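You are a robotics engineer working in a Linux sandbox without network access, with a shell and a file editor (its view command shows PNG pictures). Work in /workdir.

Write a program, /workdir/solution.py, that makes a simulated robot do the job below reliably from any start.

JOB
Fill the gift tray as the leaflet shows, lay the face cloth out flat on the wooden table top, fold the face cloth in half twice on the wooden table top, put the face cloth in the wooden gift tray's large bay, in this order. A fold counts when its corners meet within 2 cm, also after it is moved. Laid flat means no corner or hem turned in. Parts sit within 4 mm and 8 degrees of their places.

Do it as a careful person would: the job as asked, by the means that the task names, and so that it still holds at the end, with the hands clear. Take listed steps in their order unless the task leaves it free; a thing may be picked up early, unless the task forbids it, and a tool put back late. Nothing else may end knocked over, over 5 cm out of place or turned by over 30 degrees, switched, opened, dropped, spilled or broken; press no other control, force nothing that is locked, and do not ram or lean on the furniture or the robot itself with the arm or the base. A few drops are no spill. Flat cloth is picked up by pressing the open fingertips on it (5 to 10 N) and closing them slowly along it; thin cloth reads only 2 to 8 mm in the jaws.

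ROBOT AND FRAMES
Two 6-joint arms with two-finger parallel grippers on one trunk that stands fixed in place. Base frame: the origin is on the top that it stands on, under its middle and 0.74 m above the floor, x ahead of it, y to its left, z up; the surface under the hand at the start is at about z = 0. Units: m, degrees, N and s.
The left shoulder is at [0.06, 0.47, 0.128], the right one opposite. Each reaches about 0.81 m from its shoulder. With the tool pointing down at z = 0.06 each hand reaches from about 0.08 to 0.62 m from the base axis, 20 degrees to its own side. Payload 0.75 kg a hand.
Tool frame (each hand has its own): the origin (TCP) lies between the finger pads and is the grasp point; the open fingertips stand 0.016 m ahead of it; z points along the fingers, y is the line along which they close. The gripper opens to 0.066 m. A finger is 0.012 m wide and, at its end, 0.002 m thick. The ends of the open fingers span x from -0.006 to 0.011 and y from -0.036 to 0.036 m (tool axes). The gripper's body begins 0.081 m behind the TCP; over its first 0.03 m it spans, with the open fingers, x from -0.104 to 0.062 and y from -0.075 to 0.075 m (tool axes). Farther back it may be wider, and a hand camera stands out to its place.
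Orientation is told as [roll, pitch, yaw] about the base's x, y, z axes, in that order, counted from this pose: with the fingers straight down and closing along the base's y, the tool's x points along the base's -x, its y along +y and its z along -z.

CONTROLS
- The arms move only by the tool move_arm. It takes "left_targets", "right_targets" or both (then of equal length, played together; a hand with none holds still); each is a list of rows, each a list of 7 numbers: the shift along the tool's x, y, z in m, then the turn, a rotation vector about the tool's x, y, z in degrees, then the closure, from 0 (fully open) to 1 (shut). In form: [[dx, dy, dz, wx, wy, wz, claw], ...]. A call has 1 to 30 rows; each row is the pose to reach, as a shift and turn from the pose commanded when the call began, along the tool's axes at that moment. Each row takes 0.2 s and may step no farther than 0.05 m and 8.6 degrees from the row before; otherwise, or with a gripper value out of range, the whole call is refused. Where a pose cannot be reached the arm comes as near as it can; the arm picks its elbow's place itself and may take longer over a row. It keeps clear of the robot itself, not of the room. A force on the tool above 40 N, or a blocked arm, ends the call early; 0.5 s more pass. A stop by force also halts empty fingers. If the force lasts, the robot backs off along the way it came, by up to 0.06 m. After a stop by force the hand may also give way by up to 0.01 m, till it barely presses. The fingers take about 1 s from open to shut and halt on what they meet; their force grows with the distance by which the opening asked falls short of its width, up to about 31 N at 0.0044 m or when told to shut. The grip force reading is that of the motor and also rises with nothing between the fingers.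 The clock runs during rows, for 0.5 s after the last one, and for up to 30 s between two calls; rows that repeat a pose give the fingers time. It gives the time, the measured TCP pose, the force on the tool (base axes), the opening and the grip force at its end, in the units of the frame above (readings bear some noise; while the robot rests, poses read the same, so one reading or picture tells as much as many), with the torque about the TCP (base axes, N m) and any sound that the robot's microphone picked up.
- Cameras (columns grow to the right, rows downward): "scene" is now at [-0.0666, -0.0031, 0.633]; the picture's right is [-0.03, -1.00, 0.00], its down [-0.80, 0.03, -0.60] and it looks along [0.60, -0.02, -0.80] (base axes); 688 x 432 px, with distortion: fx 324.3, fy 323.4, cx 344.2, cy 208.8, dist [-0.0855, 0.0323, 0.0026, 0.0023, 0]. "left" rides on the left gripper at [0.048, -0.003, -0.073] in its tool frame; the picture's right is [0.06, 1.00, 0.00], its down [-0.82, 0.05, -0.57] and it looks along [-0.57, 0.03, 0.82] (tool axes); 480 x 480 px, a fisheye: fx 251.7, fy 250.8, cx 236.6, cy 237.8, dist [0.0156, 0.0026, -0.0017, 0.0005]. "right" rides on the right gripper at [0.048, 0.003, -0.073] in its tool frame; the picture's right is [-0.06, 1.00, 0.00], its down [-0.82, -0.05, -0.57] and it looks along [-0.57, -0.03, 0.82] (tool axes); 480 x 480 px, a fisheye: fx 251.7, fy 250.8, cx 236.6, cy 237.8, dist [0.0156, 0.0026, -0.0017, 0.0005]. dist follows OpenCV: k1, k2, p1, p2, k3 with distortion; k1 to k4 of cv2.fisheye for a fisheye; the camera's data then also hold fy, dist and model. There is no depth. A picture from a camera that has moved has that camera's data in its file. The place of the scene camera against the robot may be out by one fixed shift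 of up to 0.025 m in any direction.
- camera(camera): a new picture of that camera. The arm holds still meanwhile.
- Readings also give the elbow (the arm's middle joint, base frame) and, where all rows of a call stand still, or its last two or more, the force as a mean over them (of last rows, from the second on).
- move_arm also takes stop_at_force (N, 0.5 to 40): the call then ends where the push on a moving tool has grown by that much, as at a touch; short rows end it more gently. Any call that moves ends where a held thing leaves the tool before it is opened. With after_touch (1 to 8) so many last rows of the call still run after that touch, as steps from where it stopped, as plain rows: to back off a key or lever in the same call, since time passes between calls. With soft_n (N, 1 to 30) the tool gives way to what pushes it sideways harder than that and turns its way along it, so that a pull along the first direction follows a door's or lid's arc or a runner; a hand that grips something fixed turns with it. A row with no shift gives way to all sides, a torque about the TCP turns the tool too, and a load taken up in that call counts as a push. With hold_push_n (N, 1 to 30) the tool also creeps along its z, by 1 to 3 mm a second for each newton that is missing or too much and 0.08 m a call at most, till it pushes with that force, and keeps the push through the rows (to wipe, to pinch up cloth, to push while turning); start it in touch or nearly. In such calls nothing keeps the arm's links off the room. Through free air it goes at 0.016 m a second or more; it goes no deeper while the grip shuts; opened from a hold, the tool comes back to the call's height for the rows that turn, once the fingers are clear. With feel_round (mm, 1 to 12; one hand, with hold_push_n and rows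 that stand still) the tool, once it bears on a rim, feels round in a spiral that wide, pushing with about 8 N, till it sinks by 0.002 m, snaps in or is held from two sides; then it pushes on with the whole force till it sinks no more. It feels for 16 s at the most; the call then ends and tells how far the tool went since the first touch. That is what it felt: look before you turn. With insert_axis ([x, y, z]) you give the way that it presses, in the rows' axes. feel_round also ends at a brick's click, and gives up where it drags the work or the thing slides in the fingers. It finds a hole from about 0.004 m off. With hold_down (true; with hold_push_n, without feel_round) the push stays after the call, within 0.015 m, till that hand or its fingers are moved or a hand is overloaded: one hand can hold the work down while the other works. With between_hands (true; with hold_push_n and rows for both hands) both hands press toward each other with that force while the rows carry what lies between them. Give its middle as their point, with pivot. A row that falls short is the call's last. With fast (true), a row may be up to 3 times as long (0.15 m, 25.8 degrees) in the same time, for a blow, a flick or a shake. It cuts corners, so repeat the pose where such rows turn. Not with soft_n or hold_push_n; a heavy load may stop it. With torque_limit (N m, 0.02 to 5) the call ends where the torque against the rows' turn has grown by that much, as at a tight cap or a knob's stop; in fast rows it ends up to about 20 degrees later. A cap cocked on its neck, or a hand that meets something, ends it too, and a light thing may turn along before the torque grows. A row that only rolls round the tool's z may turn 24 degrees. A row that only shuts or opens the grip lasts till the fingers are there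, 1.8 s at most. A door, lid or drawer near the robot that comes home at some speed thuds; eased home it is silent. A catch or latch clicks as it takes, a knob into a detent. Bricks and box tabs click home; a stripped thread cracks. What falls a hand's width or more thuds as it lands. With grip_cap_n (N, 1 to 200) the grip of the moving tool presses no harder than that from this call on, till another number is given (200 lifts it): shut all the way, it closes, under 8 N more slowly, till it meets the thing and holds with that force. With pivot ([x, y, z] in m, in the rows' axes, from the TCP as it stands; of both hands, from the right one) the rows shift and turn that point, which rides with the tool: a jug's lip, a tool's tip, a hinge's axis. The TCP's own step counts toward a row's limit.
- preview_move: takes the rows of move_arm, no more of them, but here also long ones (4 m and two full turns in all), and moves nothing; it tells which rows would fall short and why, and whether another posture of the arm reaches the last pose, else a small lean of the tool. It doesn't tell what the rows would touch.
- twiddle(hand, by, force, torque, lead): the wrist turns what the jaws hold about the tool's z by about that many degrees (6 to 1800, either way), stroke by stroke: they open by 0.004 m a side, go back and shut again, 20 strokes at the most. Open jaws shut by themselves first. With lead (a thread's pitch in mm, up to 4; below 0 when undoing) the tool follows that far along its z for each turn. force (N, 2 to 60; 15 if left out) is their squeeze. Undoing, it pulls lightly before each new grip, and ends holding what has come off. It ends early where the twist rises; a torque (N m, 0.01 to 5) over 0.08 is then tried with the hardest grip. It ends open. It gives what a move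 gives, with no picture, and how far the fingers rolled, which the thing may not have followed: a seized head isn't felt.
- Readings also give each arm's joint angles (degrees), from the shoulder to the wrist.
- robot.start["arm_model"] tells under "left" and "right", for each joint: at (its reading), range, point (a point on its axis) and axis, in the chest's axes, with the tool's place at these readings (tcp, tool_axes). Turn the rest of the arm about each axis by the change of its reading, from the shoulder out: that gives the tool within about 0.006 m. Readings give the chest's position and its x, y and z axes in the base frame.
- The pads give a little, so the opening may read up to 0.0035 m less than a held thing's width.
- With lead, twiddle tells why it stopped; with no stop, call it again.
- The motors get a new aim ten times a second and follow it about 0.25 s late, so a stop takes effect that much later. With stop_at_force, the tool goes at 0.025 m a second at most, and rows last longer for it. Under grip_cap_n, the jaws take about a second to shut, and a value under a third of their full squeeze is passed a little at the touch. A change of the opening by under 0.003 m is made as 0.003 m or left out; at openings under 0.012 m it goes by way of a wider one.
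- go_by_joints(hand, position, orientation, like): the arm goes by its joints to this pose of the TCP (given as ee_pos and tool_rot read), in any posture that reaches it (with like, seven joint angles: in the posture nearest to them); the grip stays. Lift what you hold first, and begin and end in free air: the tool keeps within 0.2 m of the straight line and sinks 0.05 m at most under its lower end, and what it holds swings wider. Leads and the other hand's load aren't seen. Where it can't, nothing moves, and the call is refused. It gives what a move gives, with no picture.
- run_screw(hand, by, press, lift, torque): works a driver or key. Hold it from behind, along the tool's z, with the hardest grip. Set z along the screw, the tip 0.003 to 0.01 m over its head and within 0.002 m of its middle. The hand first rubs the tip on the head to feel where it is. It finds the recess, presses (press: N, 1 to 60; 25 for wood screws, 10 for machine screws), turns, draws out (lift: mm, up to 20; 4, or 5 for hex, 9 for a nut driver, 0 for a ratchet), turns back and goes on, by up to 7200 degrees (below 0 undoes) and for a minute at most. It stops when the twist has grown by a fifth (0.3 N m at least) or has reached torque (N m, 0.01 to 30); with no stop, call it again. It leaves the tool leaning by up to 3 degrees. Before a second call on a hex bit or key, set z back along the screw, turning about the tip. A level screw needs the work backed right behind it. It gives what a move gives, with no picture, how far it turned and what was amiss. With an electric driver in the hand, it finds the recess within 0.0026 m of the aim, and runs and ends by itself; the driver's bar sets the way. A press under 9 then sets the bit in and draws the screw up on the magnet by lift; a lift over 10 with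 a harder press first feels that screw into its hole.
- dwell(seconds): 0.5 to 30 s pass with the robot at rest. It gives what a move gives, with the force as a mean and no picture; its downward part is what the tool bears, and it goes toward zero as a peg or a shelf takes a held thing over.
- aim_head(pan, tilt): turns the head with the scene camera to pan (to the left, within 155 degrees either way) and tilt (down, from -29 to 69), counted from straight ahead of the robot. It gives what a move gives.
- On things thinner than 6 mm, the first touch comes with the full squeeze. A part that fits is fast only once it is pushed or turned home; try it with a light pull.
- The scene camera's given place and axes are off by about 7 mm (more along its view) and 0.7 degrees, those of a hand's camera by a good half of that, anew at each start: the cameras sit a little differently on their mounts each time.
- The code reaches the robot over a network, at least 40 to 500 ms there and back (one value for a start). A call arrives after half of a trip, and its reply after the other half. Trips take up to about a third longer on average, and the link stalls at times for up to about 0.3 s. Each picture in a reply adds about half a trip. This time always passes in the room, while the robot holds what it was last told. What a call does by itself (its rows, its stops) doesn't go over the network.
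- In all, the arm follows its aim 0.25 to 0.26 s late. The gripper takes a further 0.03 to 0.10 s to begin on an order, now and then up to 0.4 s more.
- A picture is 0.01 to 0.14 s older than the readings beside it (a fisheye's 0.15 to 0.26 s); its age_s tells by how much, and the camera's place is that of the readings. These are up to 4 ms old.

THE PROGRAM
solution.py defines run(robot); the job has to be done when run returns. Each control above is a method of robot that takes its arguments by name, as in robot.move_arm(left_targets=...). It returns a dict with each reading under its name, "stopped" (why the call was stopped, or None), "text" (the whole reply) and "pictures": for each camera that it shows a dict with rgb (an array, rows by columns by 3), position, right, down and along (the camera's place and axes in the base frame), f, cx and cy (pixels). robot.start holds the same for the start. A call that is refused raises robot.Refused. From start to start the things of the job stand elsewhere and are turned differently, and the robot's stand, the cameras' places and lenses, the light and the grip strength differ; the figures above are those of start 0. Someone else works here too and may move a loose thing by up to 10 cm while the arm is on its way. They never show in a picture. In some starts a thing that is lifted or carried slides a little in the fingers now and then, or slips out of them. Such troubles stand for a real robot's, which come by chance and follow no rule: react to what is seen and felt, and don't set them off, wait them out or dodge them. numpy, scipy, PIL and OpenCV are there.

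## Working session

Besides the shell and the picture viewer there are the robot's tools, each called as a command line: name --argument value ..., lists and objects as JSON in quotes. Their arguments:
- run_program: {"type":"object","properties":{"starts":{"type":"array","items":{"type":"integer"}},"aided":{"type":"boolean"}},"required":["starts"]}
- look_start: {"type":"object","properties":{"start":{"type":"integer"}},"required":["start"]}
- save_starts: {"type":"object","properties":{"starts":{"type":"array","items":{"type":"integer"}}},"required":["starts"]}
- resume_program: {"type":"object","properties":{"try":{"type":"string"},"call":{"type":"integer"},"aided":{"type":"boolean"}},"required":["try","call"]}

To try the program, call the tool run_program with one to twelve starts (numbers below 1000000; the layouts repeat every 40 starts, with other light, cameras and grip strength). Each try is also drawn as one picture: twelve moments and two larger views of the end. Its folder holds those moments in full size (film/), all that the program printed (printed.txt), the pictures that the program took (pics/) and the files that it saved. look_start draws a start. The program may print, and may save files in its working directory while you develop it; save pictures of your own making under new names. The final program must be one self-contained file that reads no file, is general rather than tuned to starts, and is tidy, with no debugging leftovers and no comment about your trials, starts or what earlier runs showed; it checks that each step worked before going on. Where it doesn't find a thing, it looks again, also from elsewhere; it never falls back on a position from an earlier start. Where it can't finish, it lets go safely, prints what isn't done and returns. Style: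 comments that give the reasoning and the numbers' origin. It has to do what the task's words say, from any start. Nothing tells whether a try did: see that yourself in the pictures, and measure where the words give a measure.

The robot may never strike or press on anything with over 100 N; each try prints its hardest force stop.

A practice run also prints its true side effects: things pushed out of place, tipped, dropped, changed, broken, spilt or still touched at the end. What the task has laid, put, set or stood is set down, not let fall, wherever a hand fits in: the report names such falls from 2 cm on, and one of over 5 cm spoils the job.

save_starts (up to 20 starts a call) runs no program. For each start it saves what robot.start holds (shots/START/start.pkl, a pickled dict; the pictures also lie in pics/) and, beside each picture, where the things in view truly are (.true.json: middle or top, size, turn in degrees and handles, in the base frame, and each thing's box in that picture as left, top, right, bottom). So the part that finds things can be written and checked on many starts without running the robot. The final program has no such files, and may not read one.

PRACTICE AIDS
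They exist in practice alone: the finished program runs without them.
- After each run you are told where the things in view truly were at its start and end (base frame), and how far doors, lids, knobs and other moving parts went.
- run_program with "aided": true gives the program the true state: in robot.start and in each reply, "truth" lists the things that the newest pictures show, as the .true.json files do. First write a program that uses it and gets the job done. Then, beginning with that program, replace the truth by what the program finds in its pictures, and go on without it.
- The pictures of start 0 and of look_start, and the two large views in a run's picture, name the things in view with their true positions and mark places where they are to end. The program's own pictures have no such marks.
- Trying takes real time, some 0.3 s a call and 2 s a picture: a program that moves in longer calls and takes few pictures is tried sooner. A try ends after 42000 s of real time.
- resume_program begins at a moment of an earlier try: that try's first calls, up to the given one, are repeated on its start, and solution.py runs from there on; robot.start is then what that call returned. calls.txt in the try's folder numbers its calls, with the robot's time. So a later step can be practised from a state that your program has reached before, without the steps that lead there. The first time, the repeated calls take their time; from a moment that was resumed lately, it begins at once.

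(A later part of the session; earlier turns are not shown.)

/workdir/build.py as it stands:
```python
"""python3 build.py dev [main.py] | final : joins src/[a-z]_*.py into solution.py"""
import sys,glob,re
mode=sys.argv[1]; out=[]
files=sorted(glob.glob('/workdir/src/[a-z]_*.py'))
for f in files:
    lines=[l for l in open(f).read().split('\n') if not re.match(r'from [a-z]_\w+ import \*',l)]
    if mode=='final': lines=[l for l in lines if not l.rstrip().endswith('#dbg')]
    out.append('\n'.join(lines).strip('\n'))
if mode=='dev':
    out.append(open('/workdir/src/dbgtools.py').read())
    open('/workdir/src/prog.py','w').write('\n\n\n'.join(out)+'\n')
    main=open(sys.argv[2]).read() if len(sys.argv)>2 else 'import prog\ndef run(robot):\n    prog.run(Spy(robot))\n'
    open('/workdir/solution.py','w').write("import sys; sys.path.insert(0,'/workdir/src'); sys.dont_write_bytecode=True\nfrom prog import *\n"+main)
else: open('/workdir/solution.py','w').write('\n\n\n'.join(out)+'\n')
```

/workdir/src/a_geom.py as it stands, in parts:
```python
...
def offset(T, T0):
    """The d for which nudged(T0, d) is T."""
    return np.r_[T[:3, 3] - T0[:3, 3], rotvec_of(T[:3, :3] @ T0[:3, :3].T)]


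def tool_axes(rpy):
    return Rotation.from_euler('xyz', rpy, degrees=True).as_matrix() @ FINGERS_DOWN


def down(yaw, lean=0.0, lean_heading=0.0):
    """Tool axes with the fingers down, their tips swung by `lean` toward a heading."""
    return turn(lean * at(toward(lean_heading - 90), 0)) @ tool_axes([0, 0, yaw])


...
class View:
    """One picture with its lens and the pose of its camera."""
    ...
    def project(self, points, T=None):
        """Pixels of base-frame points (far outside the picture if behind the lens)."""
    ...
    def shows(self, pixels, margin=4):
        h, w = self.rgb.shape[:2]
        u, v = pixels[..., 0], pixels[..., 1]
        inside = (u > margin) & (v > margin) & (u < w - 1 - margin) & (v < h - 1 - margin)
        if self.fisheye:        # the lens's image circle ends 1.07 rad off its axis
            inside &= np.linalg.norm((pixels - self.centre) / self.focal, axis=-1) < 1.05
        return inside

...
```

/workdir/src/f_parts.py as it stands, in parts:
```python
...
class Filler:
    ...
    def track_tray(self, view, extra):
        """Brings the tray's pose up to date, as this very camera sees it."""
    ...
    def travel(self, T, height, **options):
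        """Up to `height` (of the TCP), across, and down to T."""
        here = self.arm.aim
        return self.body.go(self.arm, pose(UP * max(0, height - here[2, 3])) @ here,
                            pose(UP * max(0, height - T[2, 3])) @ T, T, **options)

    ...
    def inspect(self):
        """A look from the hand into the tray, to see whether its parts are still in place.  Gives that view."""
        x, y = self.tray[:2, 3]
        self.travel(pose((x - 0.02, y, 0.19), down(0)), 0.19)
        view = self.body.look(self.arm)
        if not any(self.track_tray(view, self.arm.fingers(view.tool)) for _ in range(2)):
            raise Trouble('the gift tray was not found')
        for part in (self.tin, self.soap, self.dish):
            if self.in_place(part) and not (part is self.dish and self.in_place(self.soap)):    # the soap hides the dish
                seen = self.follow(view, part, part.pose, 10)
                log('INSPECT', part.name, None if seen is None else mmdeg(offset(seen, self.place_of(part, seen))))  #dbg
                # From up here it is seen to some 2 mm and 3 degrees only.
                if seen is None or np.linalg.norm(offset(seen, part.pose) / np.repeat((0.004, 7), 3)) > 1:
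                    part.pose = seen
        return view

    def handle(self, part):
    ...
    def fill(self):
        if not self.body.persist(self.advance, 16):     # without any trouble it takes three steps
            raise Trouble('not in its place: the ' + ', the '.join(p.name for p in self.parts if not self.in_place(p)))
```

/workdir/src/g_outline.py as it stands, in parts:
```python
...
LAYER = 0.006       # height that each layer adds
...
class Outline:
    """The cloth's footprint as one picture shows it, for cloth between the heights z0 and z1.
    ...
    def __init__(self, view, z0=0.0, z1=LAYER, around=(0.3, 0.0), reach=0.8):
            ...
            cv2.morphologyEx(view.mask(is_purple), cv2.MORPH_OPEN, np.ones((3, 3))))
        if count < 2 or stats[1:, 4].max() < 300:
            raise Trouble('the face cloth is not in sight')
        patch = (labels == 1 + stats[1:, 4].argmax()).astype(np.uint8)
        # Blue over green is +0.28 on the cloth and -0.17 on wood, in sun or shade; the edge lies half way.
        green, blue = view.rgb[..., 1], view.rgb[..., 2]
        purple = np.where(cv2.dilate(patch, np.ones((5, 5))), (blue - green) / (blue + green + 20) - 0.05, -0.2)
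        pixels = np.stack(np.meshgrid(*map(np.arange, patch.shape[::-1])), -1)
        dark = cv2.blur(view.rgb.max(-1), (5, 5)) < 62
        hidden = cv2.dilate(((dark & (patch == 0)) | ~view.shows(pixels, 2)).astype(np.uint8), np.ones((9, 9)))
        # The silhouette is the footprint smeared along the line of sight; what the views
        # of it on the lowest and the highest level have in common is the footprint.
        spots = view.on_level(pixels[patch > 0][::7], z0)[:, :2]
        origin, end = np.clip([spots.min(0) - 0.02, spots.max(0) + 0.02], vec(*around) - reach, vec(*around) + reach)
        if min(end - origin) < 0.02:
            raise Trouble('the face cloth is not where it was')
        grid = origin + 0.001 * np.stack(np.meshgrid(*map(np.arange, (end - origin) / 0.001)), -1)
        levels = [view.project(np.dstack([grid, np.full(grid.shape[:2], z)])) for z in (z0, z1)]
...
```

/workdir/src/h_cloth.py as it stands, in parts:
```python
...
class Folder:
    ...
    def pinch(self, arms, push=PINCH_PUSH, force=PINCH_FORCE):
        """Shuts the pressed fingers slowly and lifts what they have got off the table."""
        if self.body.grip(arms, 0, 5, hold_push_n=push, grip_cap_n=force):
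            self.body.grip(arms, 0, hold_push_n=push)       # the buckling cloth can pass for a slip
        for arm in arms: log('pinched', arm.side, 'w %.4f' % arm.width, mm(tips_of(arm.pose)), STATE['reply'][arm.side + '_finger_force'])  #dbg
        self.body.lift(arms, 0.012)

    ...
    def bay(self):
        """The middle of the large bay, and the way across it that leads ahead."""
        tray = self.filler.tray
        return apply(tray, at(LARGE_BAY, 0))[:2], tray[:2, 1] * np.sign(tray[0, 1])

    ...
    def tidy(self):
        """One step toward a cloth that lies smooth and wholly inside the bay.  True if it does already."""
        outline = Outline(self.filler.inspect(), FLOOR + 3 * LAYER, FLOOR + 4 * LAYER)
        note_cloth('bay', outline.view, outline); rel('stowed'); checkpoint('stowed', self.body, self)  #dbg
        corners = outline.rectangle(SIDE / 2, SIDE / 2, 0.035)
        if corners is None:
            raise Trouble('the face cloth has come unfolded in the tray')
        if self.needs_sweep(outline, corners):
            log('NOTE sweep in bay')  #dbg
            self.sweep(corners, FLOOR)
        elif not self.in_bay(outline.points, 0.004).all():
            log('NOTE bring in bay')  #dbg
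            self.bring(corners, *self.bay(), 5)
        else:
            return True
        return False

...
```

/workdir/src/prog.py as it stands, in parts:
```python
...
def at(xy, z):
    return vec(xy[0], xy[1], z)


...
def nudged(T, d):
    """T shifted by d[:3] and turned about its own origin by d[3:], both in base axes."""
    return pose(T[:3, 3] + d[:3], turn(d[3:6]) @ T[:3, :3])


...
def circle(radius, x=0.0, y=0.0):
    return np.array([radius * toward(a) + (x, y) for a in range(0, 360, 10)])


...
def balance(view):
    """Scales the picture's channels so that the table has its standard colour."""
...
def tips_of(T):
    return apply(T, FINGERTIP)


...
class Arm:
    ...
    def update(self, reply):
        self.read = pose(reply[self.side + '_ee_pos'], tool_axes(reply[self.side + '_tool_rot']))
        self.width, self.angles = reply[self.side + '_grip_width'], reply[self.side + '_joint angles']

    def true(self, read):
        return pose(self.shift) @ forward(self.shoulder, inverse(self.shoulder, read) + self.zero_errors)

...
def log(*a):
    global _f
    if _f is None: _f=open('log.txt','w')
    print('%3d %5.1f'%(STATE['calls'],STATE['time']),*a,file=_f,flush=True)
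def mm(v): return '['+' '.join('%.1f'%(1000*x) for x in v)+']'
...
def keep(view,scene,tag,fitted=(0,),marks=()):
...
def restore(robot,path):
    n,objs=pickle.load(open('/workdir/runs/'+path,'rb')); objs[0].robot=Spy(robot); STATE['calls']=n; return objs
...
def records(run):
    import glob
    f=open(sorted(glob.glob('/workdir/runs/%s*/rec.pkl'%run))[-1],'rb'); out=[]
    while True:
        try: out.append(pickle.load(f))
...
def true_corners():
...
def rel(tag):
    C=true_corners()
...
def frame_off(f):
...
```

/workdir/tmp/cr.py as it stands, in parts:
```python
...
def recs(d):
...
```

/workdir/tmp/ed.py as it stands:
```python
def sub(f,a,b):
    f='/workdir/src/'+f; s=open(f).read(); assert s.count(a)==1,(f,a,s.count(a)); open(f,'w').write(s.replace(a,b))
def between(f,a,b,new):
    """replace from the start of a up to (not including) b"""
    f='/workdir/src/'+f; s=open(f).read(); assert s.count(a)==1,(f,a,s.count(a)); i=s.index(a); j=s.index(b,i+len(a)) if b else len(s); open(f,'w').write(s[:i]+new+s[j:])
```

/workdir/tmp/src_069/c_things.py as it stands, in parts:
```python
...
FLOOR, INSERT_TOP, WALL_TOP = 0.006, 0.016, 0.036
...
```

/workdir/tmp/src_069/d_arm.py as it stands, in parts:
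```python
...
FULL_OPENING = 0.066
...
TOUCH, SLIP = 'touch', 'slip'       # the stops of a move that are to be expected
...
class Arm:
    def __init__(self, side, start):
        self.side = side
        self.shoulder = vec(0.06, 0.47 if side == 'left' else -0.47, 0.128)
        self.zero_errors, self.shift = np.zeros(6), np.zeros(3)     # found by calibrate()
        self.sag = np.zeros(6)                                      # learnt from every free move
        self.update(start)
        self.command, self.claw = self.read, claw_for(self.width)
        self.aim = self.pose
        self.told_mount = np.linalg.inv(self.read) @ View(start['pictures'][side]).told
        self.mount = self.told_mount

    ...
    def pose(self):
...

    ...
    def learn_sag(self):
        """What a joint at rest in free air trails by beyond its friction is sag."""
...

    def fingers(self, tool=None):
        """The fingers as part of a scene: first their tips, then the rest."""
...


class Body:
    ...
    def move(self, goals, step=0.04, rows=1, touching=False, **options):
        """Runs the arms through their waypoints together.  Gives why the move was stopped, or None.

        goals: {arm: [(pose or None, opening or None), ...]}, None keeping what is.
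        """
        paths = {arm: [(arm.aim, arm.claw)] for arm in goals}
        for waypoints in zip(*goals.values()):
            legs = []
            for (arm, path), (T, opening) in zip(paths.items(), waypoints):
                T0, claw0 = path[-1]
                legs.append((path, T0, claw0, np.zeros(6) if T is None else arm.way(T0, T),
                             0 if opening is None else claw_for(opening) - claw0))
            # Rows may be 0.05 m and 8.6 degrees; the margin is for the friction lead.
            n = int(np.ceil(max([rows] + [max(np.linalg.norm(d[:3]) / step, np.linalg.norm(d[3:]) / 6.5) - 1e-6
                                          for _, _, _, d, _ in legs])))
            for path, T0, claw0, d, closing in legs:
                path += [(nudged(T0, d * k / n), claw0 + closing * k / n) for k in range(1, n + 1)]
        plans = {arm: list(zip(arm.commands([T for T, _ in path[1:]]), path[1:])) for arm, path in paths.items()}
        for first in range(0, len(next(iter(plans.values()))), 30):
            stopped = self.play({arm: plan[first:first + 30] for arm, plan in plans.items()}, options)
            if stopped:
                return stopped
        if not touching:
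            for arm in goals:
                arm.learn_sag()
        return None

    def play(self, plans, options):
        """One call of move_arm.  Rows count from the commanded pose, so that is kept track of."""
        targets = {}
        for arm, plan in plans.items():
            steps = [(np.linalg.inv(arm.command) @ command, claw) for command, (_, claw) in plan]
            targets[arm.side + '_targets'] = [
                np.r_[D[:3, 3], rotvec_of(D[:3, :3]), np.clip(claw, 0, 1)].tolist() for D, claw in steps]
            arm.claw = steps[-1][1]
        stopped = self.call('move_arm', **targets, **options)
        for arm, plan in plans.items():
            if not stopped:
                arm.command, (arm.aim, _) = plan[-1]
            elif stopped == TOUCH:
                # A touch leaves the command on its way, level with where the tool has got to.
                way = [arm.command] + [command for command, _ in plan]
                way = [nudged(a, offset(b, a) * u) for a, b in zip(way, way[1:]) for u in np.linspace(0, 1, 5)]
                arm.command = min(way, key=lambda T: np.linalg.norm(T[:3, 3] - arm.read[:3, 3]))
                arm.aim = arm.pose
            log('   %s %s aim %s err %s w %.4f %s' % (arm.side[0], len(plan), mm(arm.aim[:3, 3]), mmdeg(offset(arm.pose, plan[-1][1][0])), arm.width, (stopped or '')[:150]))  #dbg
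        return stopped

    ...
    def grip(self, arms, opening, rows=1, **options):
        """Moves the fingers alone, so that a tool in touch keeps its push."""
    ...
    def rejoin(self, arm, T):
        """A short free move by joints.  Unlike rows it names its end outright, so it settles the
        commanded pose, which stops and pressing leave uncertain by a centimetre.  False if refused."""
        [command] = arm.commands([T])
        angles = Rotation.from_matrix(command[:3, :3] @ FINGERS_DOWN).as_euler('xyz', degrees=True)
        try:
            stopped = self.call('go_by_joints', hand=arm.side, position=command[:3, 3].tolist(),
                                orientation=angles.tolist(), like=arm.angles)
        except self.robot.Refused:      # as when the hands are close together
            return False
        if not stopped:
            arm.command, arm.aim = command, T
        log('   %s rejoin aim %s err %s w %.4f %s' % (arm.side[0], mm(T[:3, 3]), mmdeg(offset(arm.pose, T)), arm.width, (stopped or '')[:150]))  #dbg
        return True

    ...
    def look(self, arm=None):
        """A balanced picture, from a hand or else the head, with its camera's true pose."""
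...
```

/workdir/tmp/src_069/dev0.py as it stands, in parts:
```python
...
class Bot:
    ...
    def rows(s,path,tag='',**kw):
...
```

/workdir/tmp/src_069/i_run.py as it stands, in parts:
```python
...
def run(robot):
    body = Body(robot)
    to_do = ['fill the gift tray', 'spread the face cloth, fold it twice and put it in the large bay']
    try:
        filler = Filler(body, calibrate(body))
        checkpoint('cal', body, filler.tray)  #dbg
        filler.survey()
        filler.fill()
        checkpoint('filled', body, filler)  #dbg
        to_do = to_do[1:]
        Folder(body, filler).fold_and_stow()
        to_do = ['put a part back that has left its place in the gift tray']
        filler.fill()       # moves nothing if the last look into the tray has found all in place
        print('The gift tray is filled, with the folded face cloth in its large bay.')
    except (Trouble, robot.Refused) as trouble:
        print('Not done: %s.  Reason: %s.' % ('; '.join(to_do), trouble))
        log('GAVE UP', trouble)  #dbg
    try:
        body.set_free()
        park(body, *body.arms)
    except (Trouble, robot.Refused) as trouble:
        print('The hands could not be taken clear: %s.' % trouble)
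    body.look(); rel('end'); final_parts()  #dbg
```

```bash
cd /workdir/tmp && python3 - <<'E'
from ed import *
f='d_arm.py'
sub(f,'''        self.aim = self.pose
        self.told_mount''','''        self.aim, self.unsure = self.pose, False        # a stop leaves the command known only roughly
        self.told_mount''')
sub(f,'''            for arm in goals:
                arm.learn_sag()
''','''            for arm in goals:
                if not (arm.unsure and self.rejoin(arm, arm.aim)):
                    arm.learn_sag()
''')
between(f,'''            if not stopped:
                arm.command, (arm.aim, _) = plan[-1]''',"            log('   %s %s aim",'''            arm.unsure |= bool(stopped)
            if not stopped:
                arm.command, (arm.aim, _) = plan[-1]
            elif stopped == TOUCH:      # that leaves the command on its way, as far as the tool has got
                command, aim = min([(arm.command, arm.aim)] + [(command, aim) for command, (aim, _) in plan],
                                   key=lambda pair: np.linalg.norm(offset(pair[1], arm.pose)[:3]))
                arm.command, arm.aim = command, aim
''')
sub(f,'''            arm.command, arm.aim = command, T
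''','''            arm.command, arm.aim, arm.unsure = command, T, False
''')
g='g_outline.py'
sub(g,'''        dark = cv2.blur(view.rgb.max(-1), (5, 5)) < 62
''','''        soft = cv2.blur(view.rgb, (5, 5))
        dark = soft.max(-1) < np.where(soft[..., 0] - soft[..., 2] < 20, 110, 62)       # the hand: black, or grey with sheen
''')
h='h_cloth.py'
sub(h,'''        outline = Outline(self.filler.inspect(), FLOOR + 3 * LAYER, FLOOR + 4 * LAYER)
''','''        arm = self.left     # it looks from a little ahead of the bay's middle, so that its fingers hide nothing
        self.filler.travel(pose(at(self.bay()[0] + (0.008, 0), 0.22), down(0)), 0.12, opening=FULL_OPENING)
        outline = Outline(self.body.look(arm), FLOOR + 3 * LAYER, FLOOR + 4 * LAYER)
        self.filler.track_tray(outline.view, arm.fingers())
''')
sub(h,'''        if self.body.grip(arms, 0, 5, hold_push_n=push, grip_cap_n=force):
            self.body.grip(arms, 0, hold_push_n=push)       # the buckling cloth can pass for a slip
''','''        if self.body.grip(arms, 0, 5, hold_push_n=push, grip_cap_n=force):
            self.body.grip(arms, 0, hold_push_n=push)       # the buckling cloth can pass for a slip
''')
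sub('i_run.py','''        filler.fill()       # moves nothing if the last look into the tray has found all in place
''','''        filler.inspect()
        filler.fill()       # moves nothing if that look has found all in place
''')
sub('f_parts.py','''are still in place.  Gives that view."""''','''are still in place."""''')
sub('f_parts.py','''                    part.pose = seen
        return view
''','''                    part.pose = seen
''')
E
cd ..; grep -h -A8 "REL step0" runs/070_start14/log.txt | tail -1; awk '/REL step0/{f=1} /REL step1/{f=0} f' runs/070_start14/log.txt | grep -E "landed|pinched| r .*aim|TROUBLE" | tail -14 | cut -c1-120; grep -h -B4 "not held" runs/070_*/log.txt | grep -v rejoin | cut -c1-120;  grep -h "REL hang" runs/070_*/log.txt | cut -c1-100; grep -h CHECKPOINT runs/070_start21/log.txt
```

```text
208 281.9   agree 2.1
212 286.2    r 1 aim [429.6 -193.2 36.0] err [-0.3 1.4 -0.3](-0.0 -0.1 0.0) w 0.0401 
213 287.5    r 3 aim [429.6 -193.2 20.0] err [1.1 2.4 5.5](0.7 -0.6 -0.0) w 0.0401 
214 289.2 landed left [3.3 -3.7 3.8] [1.4, -1.5, 10.1]
214 289.2 landed right [2.6 3.5 3.9] [0.0, -1.3, 11.2]
215 292.9 pinched left w 0.0044 [434.5 61.9 3.1] 24.7
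215 292.9 pinched right w 0.0219 [431.1 -191.7 4.1] 7.3
217 295.2    r rejoin aim [431.0 -188.9 32.1] err [1.0 -0.3 0.6](0.1 -0.1 0.1) w 0.0055 slip
218 297.9    r 10 aim [263.7 -179.7 96.1] err [2.0 2.6 9.2](1.4 -1.2 0.2) w 0.0029 
222 301.4    r 5 aim [196.5 -183.2 28.1] err [2.8 2.9 7.1](1.2 -1.1 0.3) w 0.0029 
223 302.3    r 1 aim [196.5 -183.2 28.1] err [0.8 0.4 0.3](0.1 -0.4 -0.1) w 0.0029 
224 304.2    r 6 aim [175.0 -182.7 28.1] err [0.6 0.1 -0.9](-0.0 -0.2 -0.2) w 0.0458 
225 306.1    r 6 aim [175.0 -182.7 88.1] err [-1.2 -0.8 -1.2](-0.2 0.2 0.2) w 0.0458 
226 309.9    r 16 aim [330.0 -520.0 260.0] err [-1.6 2.1 -1.7](1.4 -0.0 0.4) w 0.0458 
228 311.8    r rejoin aim [330.0 -520.0 260.0] err [1.7 -0.3 -1.8](-0.5 0.9 -0.1) w 0.0458 
160 190.5 landed right [0.0 -1.2 4.6] [0.5, 1.2, 9.7]
161 193.9 pinched right w 0.0004 [327.4 -243.2 4.3] 6.6
162 195.3   STOP stopped (right hand): the held thing left the tool; the commanded pose is now the measured one
162 195.3 TROUBLE the face cloth was not held
--
156 194.8 landed right [0.3 0.3 4.8] [-2.0, -0.3, 9.8]
157 198.3 pinched right w 0.0000 [260.8 -267.5 4.7] 24.9
158 199.6   STOP stopped (right hand): the held thing left the tool; the commanded pose is now the measured one
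158 199.6 TROUBLE the face cloth was not held
--
139 175.8 landed right [1.0 -0.3 5.5] [-0.6, -0.1, 11.0]
140 178.4 pinched right w 0.0000 [332.6 -263.1 5.6] 5.6
141 179.8   STOP stopped (right hand): the held thing left the tool; the commanded pose is now the measured one
141 179.8 TROUBLE the face cloth was not held
275 361.2 REL hang [[-55, 18, 38], [-46, 19, 13], [-17, 18, 8]] [208.0 536.0 96.0] max 58 top 0.255 
267 372.3 REL hang [[-42, 5, 17], [-33, 11, 36], [-23, 14, 13]] [210.0 575.0 99.0] max 42 top 0.25 0
249 315.9 REL hang [[-46, 12, 29], [-37, 17, 13], [-18, 16, 9]] [203.0 572.0 94.0] max 48 top 0.249 
254 390.3 REL hang [[-51, 14, 27], [-27, 9, 11], [-11, 10, 8]] [211.0 452.0 96.0] max 53 top 0.25 0.
237 368.6 REL hang [[-49, 16, 26], [-39, 24, 12], [-19, 17, 8]] [212.0 490.0 94.0] max 52 top 0.249 
283 384.9 REL hang [[-38, 13, 29], [-28, 22, 27], [-8, 14, 9]] [200.0 568.0 97.0] max 40 top 0.259 0
287 443.6 REL hang [[-45, 7, 19], [-36, 11, 8], [-12, 8, 7]] [212.0 458.0 94.0] max 46 top 0.249 0.1
301 403.4 REL hang [[-39, 16, 47], [-31, 22, 25], [-23, 8, 6]] [202.0 394.0 96.0] max 42 top 0.258 0
291 446.7 REL hang [[-41, 6, 20], [-32, 13, 14], [-10, 9, 9]] [206.0 559.0 94.0] max 41 top 0.248 0.
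1840 1765.5 REL hang [[-45, 4, 28], [-34, 2, 9], [-13, 4, 6]] [208.0 570.0 94.0] max 45 top 0.247 0.
244 335.5 REL hang [[-34, 11, 35], [-31, 23, 20], [-21, 18, 7]] [200.0 553.0 95.0] max 39 top 0.252 
 35  52.7 CHECKPOINT cal
126 178.8 CHECKPOINT filled
171 259.1 CHECKPOINT step0
198 302.2 CHECKPOINT step1
220 338.0 CHECKPOINT step2
243 383.3 CHECKPOINT stowed
```

```bash
cd /workdir && cat tmp/main_q.py src/exp.py; cat > src/exp.py <<'E'
import prog
from prog import *
def stow(robot,cp,trace=False,**g):
    body,f,corners=restore(robot,cp+'/cp_step2.pkl'); prog.__dict__.update(g); log('EXP',cp,g)
    for a in body.arms: a.unsure=False
    if trace:
        carry=f.carry
        def traced(paths,step=0.025,touching=False):
            if not touching: return carry(paths,step,touching)
            P=paths[f.left]; P=P[:2]+[nudged(P[1],offset(P[2],P[1])*u) for u in (.33,.67)]+P[2:]
            for T in P:
                carry({f.left:[T]},step,touching); body.look(); C=true_corners(); t=tips_of(f.left.pose)-frame_off(f.filler)
                log('TR tips',mm(t),'c0..3 from tips',((C-at(t,0))*1000).round().astype(int).tolist())
        f.carry=traced
    f.stow(corners); body.look(); rel('end')
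E
echo "stow(robot,'070_start21',True)" > tmp/queue.txt; python3 build.py dev tmp/main_q.py
```

```text
def run(robot):
    import importlib, exp
    L=open('/workdir/tmp/queue.txt').read().strip().split('\n'); open('/workdir/tmp/queue.txt','w').write('\n'.join(L[1:])+'\n')
    log('EXP',L[0])
    try: eval(L[0],vars(exp),{'robot':robot})
    except (Trouble,robot.Refused) as t: log('GAVE UP',t)
"""experiment helpers on top of prog"""
from prog import *
def resume(robot,path):
    """checkpoints are taken with both arms parked, so the commands stand"""
    return restore(robot,path)
def R(body,tag,arm=None):
    v=body.look(arm); keep(v,[],tag); rel(tag)
def shift(tag,before):
    C=true_corners(); now=(C-C[3])[:3]; D=max(np.linalg.norm(a[:2]-b[:2]) for a in C for b in C)
    log('SHIFT',tag,((now-before)[:,:2]*1000).round().astype(int).tolist(),'z',(now[:,2]*1000).round().astype(int).tolist(),'max %.0f'%(D*1000),'top',truth('face cloth')['top_z']); return now
import prog
def stow(robot,cp,**k):
    body,f,c=resume(robot,cp); vars(prog).update(k); R(body,'start'); C=true_corners(); now=(C-C[3])[:3]
    f.stow(c); shift('stow',now); park(body,f.left); R(body,'end')
```

resume_program --try "070_start21" --call 220 --aided true

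```text
start 21: the program ran to its end; ended at 344 s after 3 calls; force stops 0; side effects: none; picture: runs/071_start21/film.png
truly, at the start (base frame, m): wooden gift tray middle [0.312, 0.37, 0.018], turned -91.0 degrees; slatted soap dish middle [0.486, 0.485, 0.024], turned -90.0 degrees; blossom bath soap middle [0.486, 0.395, 0.021], turned -90.0 degrees; hand balm tin middle [0.473, 0.274, 0.025], turned -45.0 degrees; face cloth middle [0.463, -0.382, 0.007], its own corners [[0.467, -0.433, 0.008], [0.652, -0.47, 0.024], [0.374, -0.383, 0.008], [0.3, -0.264, 0.003]], 62% lying open; wooden table top top [0.346, 0.07, 0.0], turned -90.0 degrees; wooden gift tray's large bay top [0.313, 0.417, 0.006], turned -91.0 degrees; gift board middle [0.486, 0.4, 0.004], turned -90.0 degrees; bath gift leaflet middle [0.636, 0.5, 0.133], turned -90.0 degrees
truly, at the end (base frame, m): wooden gift tray middle [0.312, 0.37, 0.018], turned -91.0 degrees; slatted soap dish middle [0.345, 0.269, 0.022], turned -92.0 degrees; blossom bath soap middle [0.345, 0.268, 0.045], turned -92.0 degrees; hand balm tin middle [0.253, 0.272, 0.023], turned -27.0 degrees; face cloth middle [0.23, 0.001, 0.013], its own corners [[0.163, 0.07, 0.022], [0.157, 0.081, 0.014], [0.158, 0.074, 0.008], [0.163, 0.066, 0.003]], 27% lying open; wooden table top top [0.346, 0.07, 0.0], turned -90.0 degrees; wooden gift tray's large bay top [0.313, 0.417, 0.006], turned -91.0 degrees; microwave door middle [0.346, -0.854, 0.311], turned to 0.0 degrees (shut 0.0, open 100.0); gift board middle [0.486, 0.4, 0.004], turned -90.0 degrees
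truly, parts that move: microwave door turns from 0 (shut) to 100 (open) degrees: 0 at the start, 0 to 0 on the way, 0 at the end; microwave turntable turns from 0 (shut) to 90 (open) degrees: 0 at the start, 0 to 0 on the way, 0 at the end
```

```bash
cd /workdir && grep -E "EXP|TR |REL|GAVE" $(ls -d runs/* | tail -1)/log.txt | cut -c1-150; ls -d runs/* | tail -1
```

```text
  0   0.0 EXP stow(robot,'070_start21',True)
220 338.2 EXP 070_start21 {}
223 343.7 GAVE UP the face cloth's edge is hidden
runs/071_start21
```

```bash
cd /workdir/tmp && python3 - <<'E'
from ed import *
between('g_outline.py','        soft = cv2.blur','        # The silhouette','''        # The hand is black, or grey where it shines; so is the cloth's rim in the shade, but only as a thin line.
        soft = cv2.blur(view.rgb, (3, 3))
        hand = (soft.max(-1) < np.where(soft[..., 0] - soft[..., 2] < 16, 110, 62)) & (patch == 0)
        hand = cv2.morphologyEx(hand.astype(np.uint8), cv2.MORPH_OPEN, np.ones((4, 4)))
        hidden = cv2.dilate(hand | ~view.shows(pixels, 2), np.ones((9, 9)))
''')
E
sed -i 's/np.ones((4, 4)))/np.ones((5, 5)))/' ../src/g_outline.py; cd .. ; python3 build.py dev tmp/main_q.py; cat > tmp/t4.py <<'E'
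import sys; sys.path.insert(0,'/workdir/tmp')
from cr import *
ims=[]
for run,calls in (('070_start20',[-1]),('070_start21',[-2,-3,-4,-5,-7]),('070_start24',[-1]),('070_start14',[-2])):
    d='/workdir/runs/'+run; R=recs(d); body=pickle.load(open(d+'/cp_cal.pkl','rb'))[1][0]
    ks=sorted(int(f.split('/k')[-1].split('_')[0]) for t in ('left','right','bay') for f in glob.glob(d+'/k*_%s.jpg'%t))
    for c in calls:
        n=ks[c]; s=R[n][1]['camera']; arm=getattr(body,s); v=View(R[n][2]['pictures'][s]); v.read=v.told@np.linalg.inv(arm.told_mount); v.tool=arm.true(v.read); v.T=v.tool@arm.mount; v=balance(v)
        o=Outline(v,0.012,0.012,v.tool[:2,3],0.16); im=np.clip(v.rgb,0,255).astype(np.uint8)[:,:,::-1].copy()
        for p,k in zip(v.project(np.insert(o.points,2,0.012,1)),o.clear): cv2.circle(im,tuple(int(x) for x in p),1,(0,255,0) if k else (0,0,255),-1)
        ims.append(cv2.resize(im,(280,280),interpolation=cv2.INTER_AREA))
cv2.imwrite('/workdir/tmp/m.png',np.vstack([np.hstack(ims[:4]),np.hstack(ims[4:])]))
E
python3 tmp/t4.py; echo "stow(robot,'070_start21',True)" > tmp/queue.txt
```

```text
(no output)
```

View /workdir/tmp/m.png

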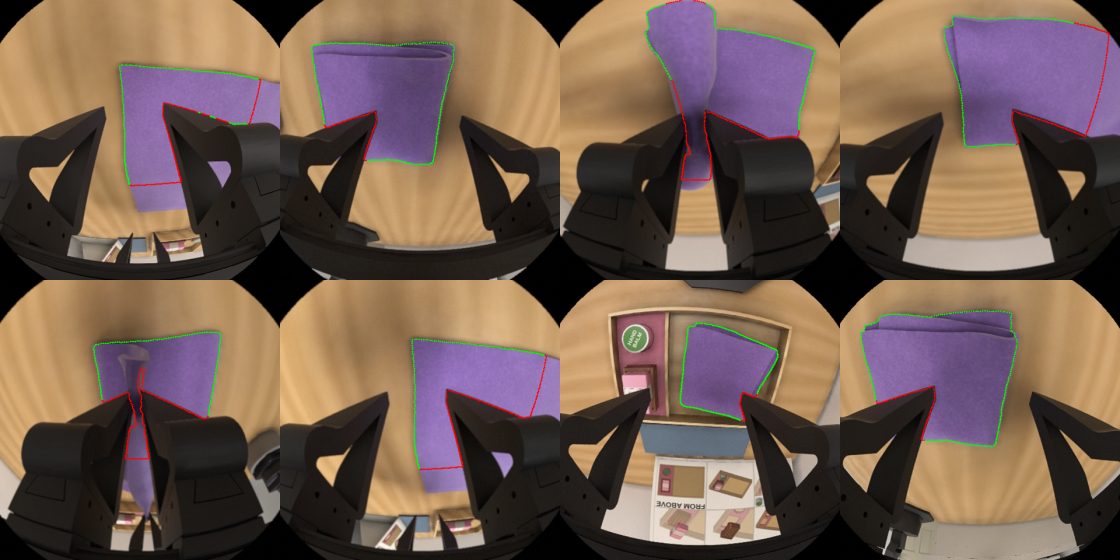

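resume_program --try "070_start21" --call 220 --aided true

```text
start 21: the program ran to its end; ended at 387 s after 36 calls; force stops 0; side effects: none; picture: runs/072_start21/film.png
truly, at the start (base frame, m): wooden gift tray middle [0.312, 0.37, 0.018], turned -91.0 degrees; slatted soap dish middle [0.486, 0.485, 0.024], turned -90.0 degrees; blossom bath soap middle [0.486, 0.395, 0.021], turned -90.0 degrees; hand balm tin middle [0.473, 0.274, 0.025], turned -45.0 degrees; face cloth middle [0.463, -0.382, 0.007], its own corners [[0.467, -0.433, 0.008], [0.652, -0.47, 0.024], [0.374, -0.383, 0.008], [0.3, -0.264, 0.003]], 62% lying open; wooden table top top [0.346, 0.07, 0.0], turned -90.0 degrees; wooden gift tray's large bay top [0.313, 0.417, 0.006], turned -91.0 degrees; gift board middle [0.486, 0.4, 0.004], turned -90.0 degrees; bath gift leaflet middle [0.636, 0.5, 0.133], turned -90.0 degrees
truly, at the end (base frame, m): wooden gift tray middle [0.312, 0.37, 0.018], turned -91.0 degrees; slatted soap dish middle [0.345, 0.269, 0.022], turned -92.0 degrees; blossom bath soap middle [0.345, 0.268, 0.045], turned -92.0 degrees; hand balm tin middle [0.253, 0.272, 0.023], turned -27.0 degrees; face cloth middle [0.306, 0.424, 0.019], its own corners [[0.251, 0.501, 0.032], [0.243, 0.511, 0.022], [0.245, 0.509, 0.015], [0.245, 0.494, 0.009]], 27% lying open; wooden table top top [0.346, 0.07, 0.0], turned -90.0 degrees; wooden gift tray's large bay top [0.313, 0.417, 0.006], turned -91.0 degrees; gift board middle [0.486, 0.4, 0.004], turned -90.0 degrees; bath gift leaflet middle [0.636, 0.5, 0.133], turned -90.0 degrees; microwave door middle [0.346, -0.854, 0.311], turned to 0.0 degrees (shut 0.0, open 100.0)
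truly, parts that move: microwave door turns from 0 (shut) to 100 (open) degrees: 0 at the start, 0 to 0 on the way, 0 at the end
```

```bash
cd /workdir && grep -E "EXP|TR |REL|GAVE" $(ls -d runs/* | tail -1)/log.txt | cut -c1-150; ls -d runs/* | tail -1
```

```text
  0   0.0 EXP stow(robot,'070_start21',True)
220 338.2 EXP 070_start21 {}
237 368.0 REL hang [[-46, 16, 27], [-36, 25, 14], [-14, 17, 10]] [210.0 490.0 94.0] max 49 top 0.249 0.12
239 369.6 TR tips [182.6 440.7 151.4] c0..3 from tips [[-19, 62, 87], [-12, 66, 60], [19, 65, 55], [35, 48, 45]]
241 371.5 TR tips [189.7 441.2 112.1] c0..3 from tips [[-19, 57, 86], [-21, 68, 49], [-6, 67, 17], [17, 45, 27]]
243 373.2 TR tips [214.6 441.2 103.6] c0..3 from tips [[-45, 59, 69], [-44, 70, 30], [-32, 68, 13], [-8, 45, 20]]
245 374.8 TR tips [244.4 439.0 96.4] c0..3 from tips [[-63, 65, 45], [-63, 74, 30], [-60, 69, 24], [-39, 55, 11]]
247 376.5 TR tips [270.7 438.6 88.2] c0..3 from tips [[-67, 69, 58], [-70, 78, 51], [-72, 72, 45], [-71, 57, 27]]
249 378.6 TR tips [318.4 437.9 48.0] c0..3 from tips [[-79, 62, 32], [-82, 75, 21], [-76, 71, 15], [-78, 57, 9]]
251 380.4 TR tips [340.5 438.0 23.6] c0..3 from tips [[-82, 63, 34], [-90, 75, 22], [-87, 72, 15], [-88, 58, 9]]
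253 381.9 TR tips [347.1 437.9 17.3] c0..3 from tips [[-82, 63, 34], [-93, 75, 22], [-90, 72, 15], [-92, 58, 9]]
256 386.2 REL end [[6, 7, 23], [-2, 17, 13], [0, 15, 6]] [245.0 494.0 9.0] max 17 top 0.046 0.27
runs/072_start21
```

```bash
cd /workdir && cat >> src/exp.py <<'E'
def cut(robot,run,call,ks):
    R=records(run); n,k,r=R[call]; rows=k['left_targets']; s=Spy(robot); log('rows',len(rows))
    r=s.move_arm(left_targets=rows[:ks]); t=tips_of(pose(r['left_ee_pos'],tool_axes(r['left_tool_rot'])))
    v=View(s.camera(camera='left')['pictures']['left']); keep(balance(v),[],'cut'); s.camera(camera='scene'); C=true_corners()
    log('TR',ks,'tips',mm(t),(C*1000).round().astype(int).tolist())
E
for k in 7 10 12 14 20; do echo "cut(robot,'070_start21',238,$k)"; done > tmp/queue.txt
```

```text
(no output)
```

resume_program --try "070_start21" --call 237 --aided true

```text
start 21: the program ran to its end; ended at 372 s after 3 calls; force stops 0; side effects: face cloth is still touched; picture: runs/073_start21/film.png
truly, at the start (base frame, m): wooden gift tray middle [0.312, 0.37, 0.018], turned -91.0 degrees; slatted soap dish middle [0.486, 0.485, 0.024], turned -90.0 degrees; blossom bath soap middle [0.486, 0.395, 0.021], turned -90.0 degrees; hand balm tin middle [0.473, 0.274, 0.025], turned -45.0 degrees; face cloth middle [0.463, -0.382, 0.007], its own corners [[0.467, -0.433, 0.008], [0.652, -0.47, 0.024], [0.374, -0.383, 0.008], [0.3, -0.264, 0.003]], 62% lying open; wooden table top top [0.346, 0.07, 0.0], turned -90.0 degrees; wooden gift tray's large bay top [0.313, 0.417, 0.006], turned -91.0 degrees; gift board middle [0.486, 0.4, 0.004], turned -90.0 degrees; bath gift leaflet middle [0.636, 0.5, 0.133], turned -90.0 degrees
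truly, at the end (base frame, m): wooden gift tray middle [0.312, 0.37, 0.018], turned -91.0 degrees; slatted soap dish middle [0.345, 0.269, 0.022], turned -92.0 degrees; blossom bath soap middle [0.345, 0.268, 0.045], turned -92.0 degrees; hand balm tin middle [0.253, 0.272, 0.023], turned -27.0 degrees; face cloth middle [0.189, 0.429, 0.078], its own corners [[0.172, 0.498, 0.085], [0.169, 0.51, 0.044], [0.194, 0.509, 0.012], [0.218, 0.456, 0.05]], 12% lying open; wooden table top top [0.346, 0.07, 0.0], turned -90.0 degrees; wooden gift tray's large bay top [0.313, 0.417, 0.006], turned -91.0 degrees; gift board middle [0.486, 0.4, 0.004], turned -90.0 degrees; microwave door middle [0.346, -0.854, 0.311], turned to 0.0 degrees (shut 0.0, open 100.0); bath gift leaflet middle [0.636, 0.5, 0.133], turned -90.0 degrees
truly, parts that move: microwave door turns from 0 (shut) to 100 (open) degrees: 0 at the start, 0 to 0 on the way, 0 at the end
```

resume_program --try "070_start21" --call 237 --aided true

```text
start 21: the program ran to its end; ended at 372 s after 3 calls; force stops 0; side effects: face cloth is still touched; picture: runs/074_start21/film.png
truly, at the start (base frame, m): wooden gift tray middle [0.312, 0.37, 0.018], turned -91.0 degrees; slatted soap dish middle [0.486, 0.485, 0.024], turned -90.0 degrees; blossom bath soap middle [0.486, 0.395, 0.021], turned -90.0 degrees; hand balm tin middle [0.473, 0.274, 0.025], turned -45.0 degrees; face cloth middle [0.463, -0.382, 0.007], its own corners [[0.467, -0.433, 0.008], [0.652, -0.47, 0.024], [0.374, -0.383, 0.008], [0.3, -0.264, 0.003]], 62% lying open; wooden table top top [0.346, 0.07, 0.0], turned -90.0 degrees; wooden gift tray's large bay top [0.313, 0.417, 0.006], turned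 -91.0 degrees; gift board middle [0.486, 0.4, 0.004], turned -90.0 degrees; bath gift leaflet middle [0.636, 0.5, 0.133], turned -90.0 degrees
truly, at the end (base frame, m): wooden gift tray middle [0.312, 0.37, 0.018], turned -91.0 degrees; slatted soap dish middle [0.345, 0.269, 0.022], turned -92.0 degrees; blossom bath soap middle [0.345, 0.268, 0.045], turned -92.0 degrees; hand balm tin middle [0.253, 0.272, 0.023], turned -27.0 degrees; face cloth middle [0.211, 0.43, 0.069], its own corners [[0.171, 0.499, 0.078], [0.169, 0.512, 0.048], [0.187, 0.511, 0.011], [0.216, 0.457, 0.05]], 17% lying open; wooden table top top [0.346, 0.07, 0.0], turned -90.0 degrees; wooden gift tray's large bay top [0.313, 0.417, 0.006], turned -91.0 degrees; gift board middle [0.486, 0.4, 0.004], turned -90.0 degrees; microwave door middle [0.346, -0.854, 0.311], turned to 0.0 degrees (shut 0.0, open 100.0); bath gift leaflet middle [0.636, 0.5, 0.133], turned -90.0 degrees
truly, parts that move: microwave door turns from 0 (shut) to 100 (open) degrees: 0 at the start, 0 to 0 on the way, 0 at the end
```

resume_program --try "070_start21" --call 237 --aided true

```text
start 21: the program ran to its end; ended at 373 s after 3 calls; force stops 0; side effects: face cloth is still touched; picture: runs/075_start21/film.png
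truly, at the start (base frame, m): wooden gift tray middle [0.312, 0.37, 0.018], turned -91.0 degrees; slatted soap dish middle [0.486, 0.485, 0.024], turned -90.0 degrees; blossom bath soap middle [0.486, 0.395, 0.021], turned -90.0 degrees; hand balm tin middle [0.473, 0.274, 0.025], turned -45.0 degrees; face cloth middle [0.463, -0.382, 0.007], its own corners [[0.467, -0.433, 0.008], [0.652, -0.47, 0.024], [0.374, -0.383, 0.008], [0.3, -0.264, 0.003]], 62% lying open; wooden table top top [0.346, 0.07, 0.0], turned -90.0 degrees; wooden gift tray's large bay top [0.313, 0.417, 0.006], turned -91.0 degrees; gift board middle [0.486, 0.4, 0.004], turned -90.0 degrees; bath gift leaflet middle [0.636, 0.5, 0.133], turned -90.0 degrees
truly, at the end (base frame, m): wooden gift tray middle [0.312, 0.37, 0.018], turned -91.0 degrees; slatted soap dish middle [0.345, 0.269, 0.022], turned -92.0 degrees; blossom bath soap middle [0.345, 0.268, 0.045], turned -92.0 degrees; hand balm tin middle [0.253, 0.272, 0.023], turned -27.0 degrees; face cloth middle [0.229, 0.428, 0.067], its own corners [[0.183, 0.505, 0.046], [0.186, 0.512, 0.029], [0.188, 0.509, 0.024], [0.23, 0.455, 0.041]], 20% lying open; wooden table top top [0.346, 0.07, 0.0], turned -90.0 degrees; wooden gift tray's large bay top [0.313, 0.417, 0.006], turned -91.0 degrees; gift board middle [0.486, 0.4, 0.004], turned -90.0 degrees; microwave door middle [0.346, -0.854, 0.311], turned to 0.0 degrees (shut 0.0, open 100.0); bath gift leaflet middle [0.636, 0.5, 0.133], turned -90.0 degrees
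truly, parts that move: microwave door turns from 0 (shut) to 100 (open) degrees: 0 at the start, 0 to 0 on the way, 0 at the end
```

```bash
cd /workdir && for d in $(ls -d runs/* | tail -3); do grep -E "rows|TR |GAVE" $d/log.txt | cut -c1-150; done; python3 - <<'E'
import cv2,numpy as np,glob
fs=sorted(glob.glob('runs/07*/k*_cut.jpg'))[-3:]
cv2.imwrite('tmp/m.png',np.hstack([cv2.resize(cv2.imread(f)[400:960,200:760],(370,370)) for f in fs]))
E
```

```text
  0 368.6 rows 21
  3 370.8 TR 7 tips [187.4 437.0 110.3] [[172, 498, 85], [169, 510, 44], [194, 509, 12], [218, 456, 50]]
  0 368.6 rows 21
  3 371.4 TR 10 tips [225.8 437.1 99.5] [[171, 499, 78], [169, 512, 48], [187, 511, 11], [216, 457, 50]]
  0 368.6 rows 21
  3 371.8 TR 12 tips [253.4 435.5 91.4] [[183, 505, 46], [186, 512, 29], [188, 509, 24], [230, 455, 41]]
```

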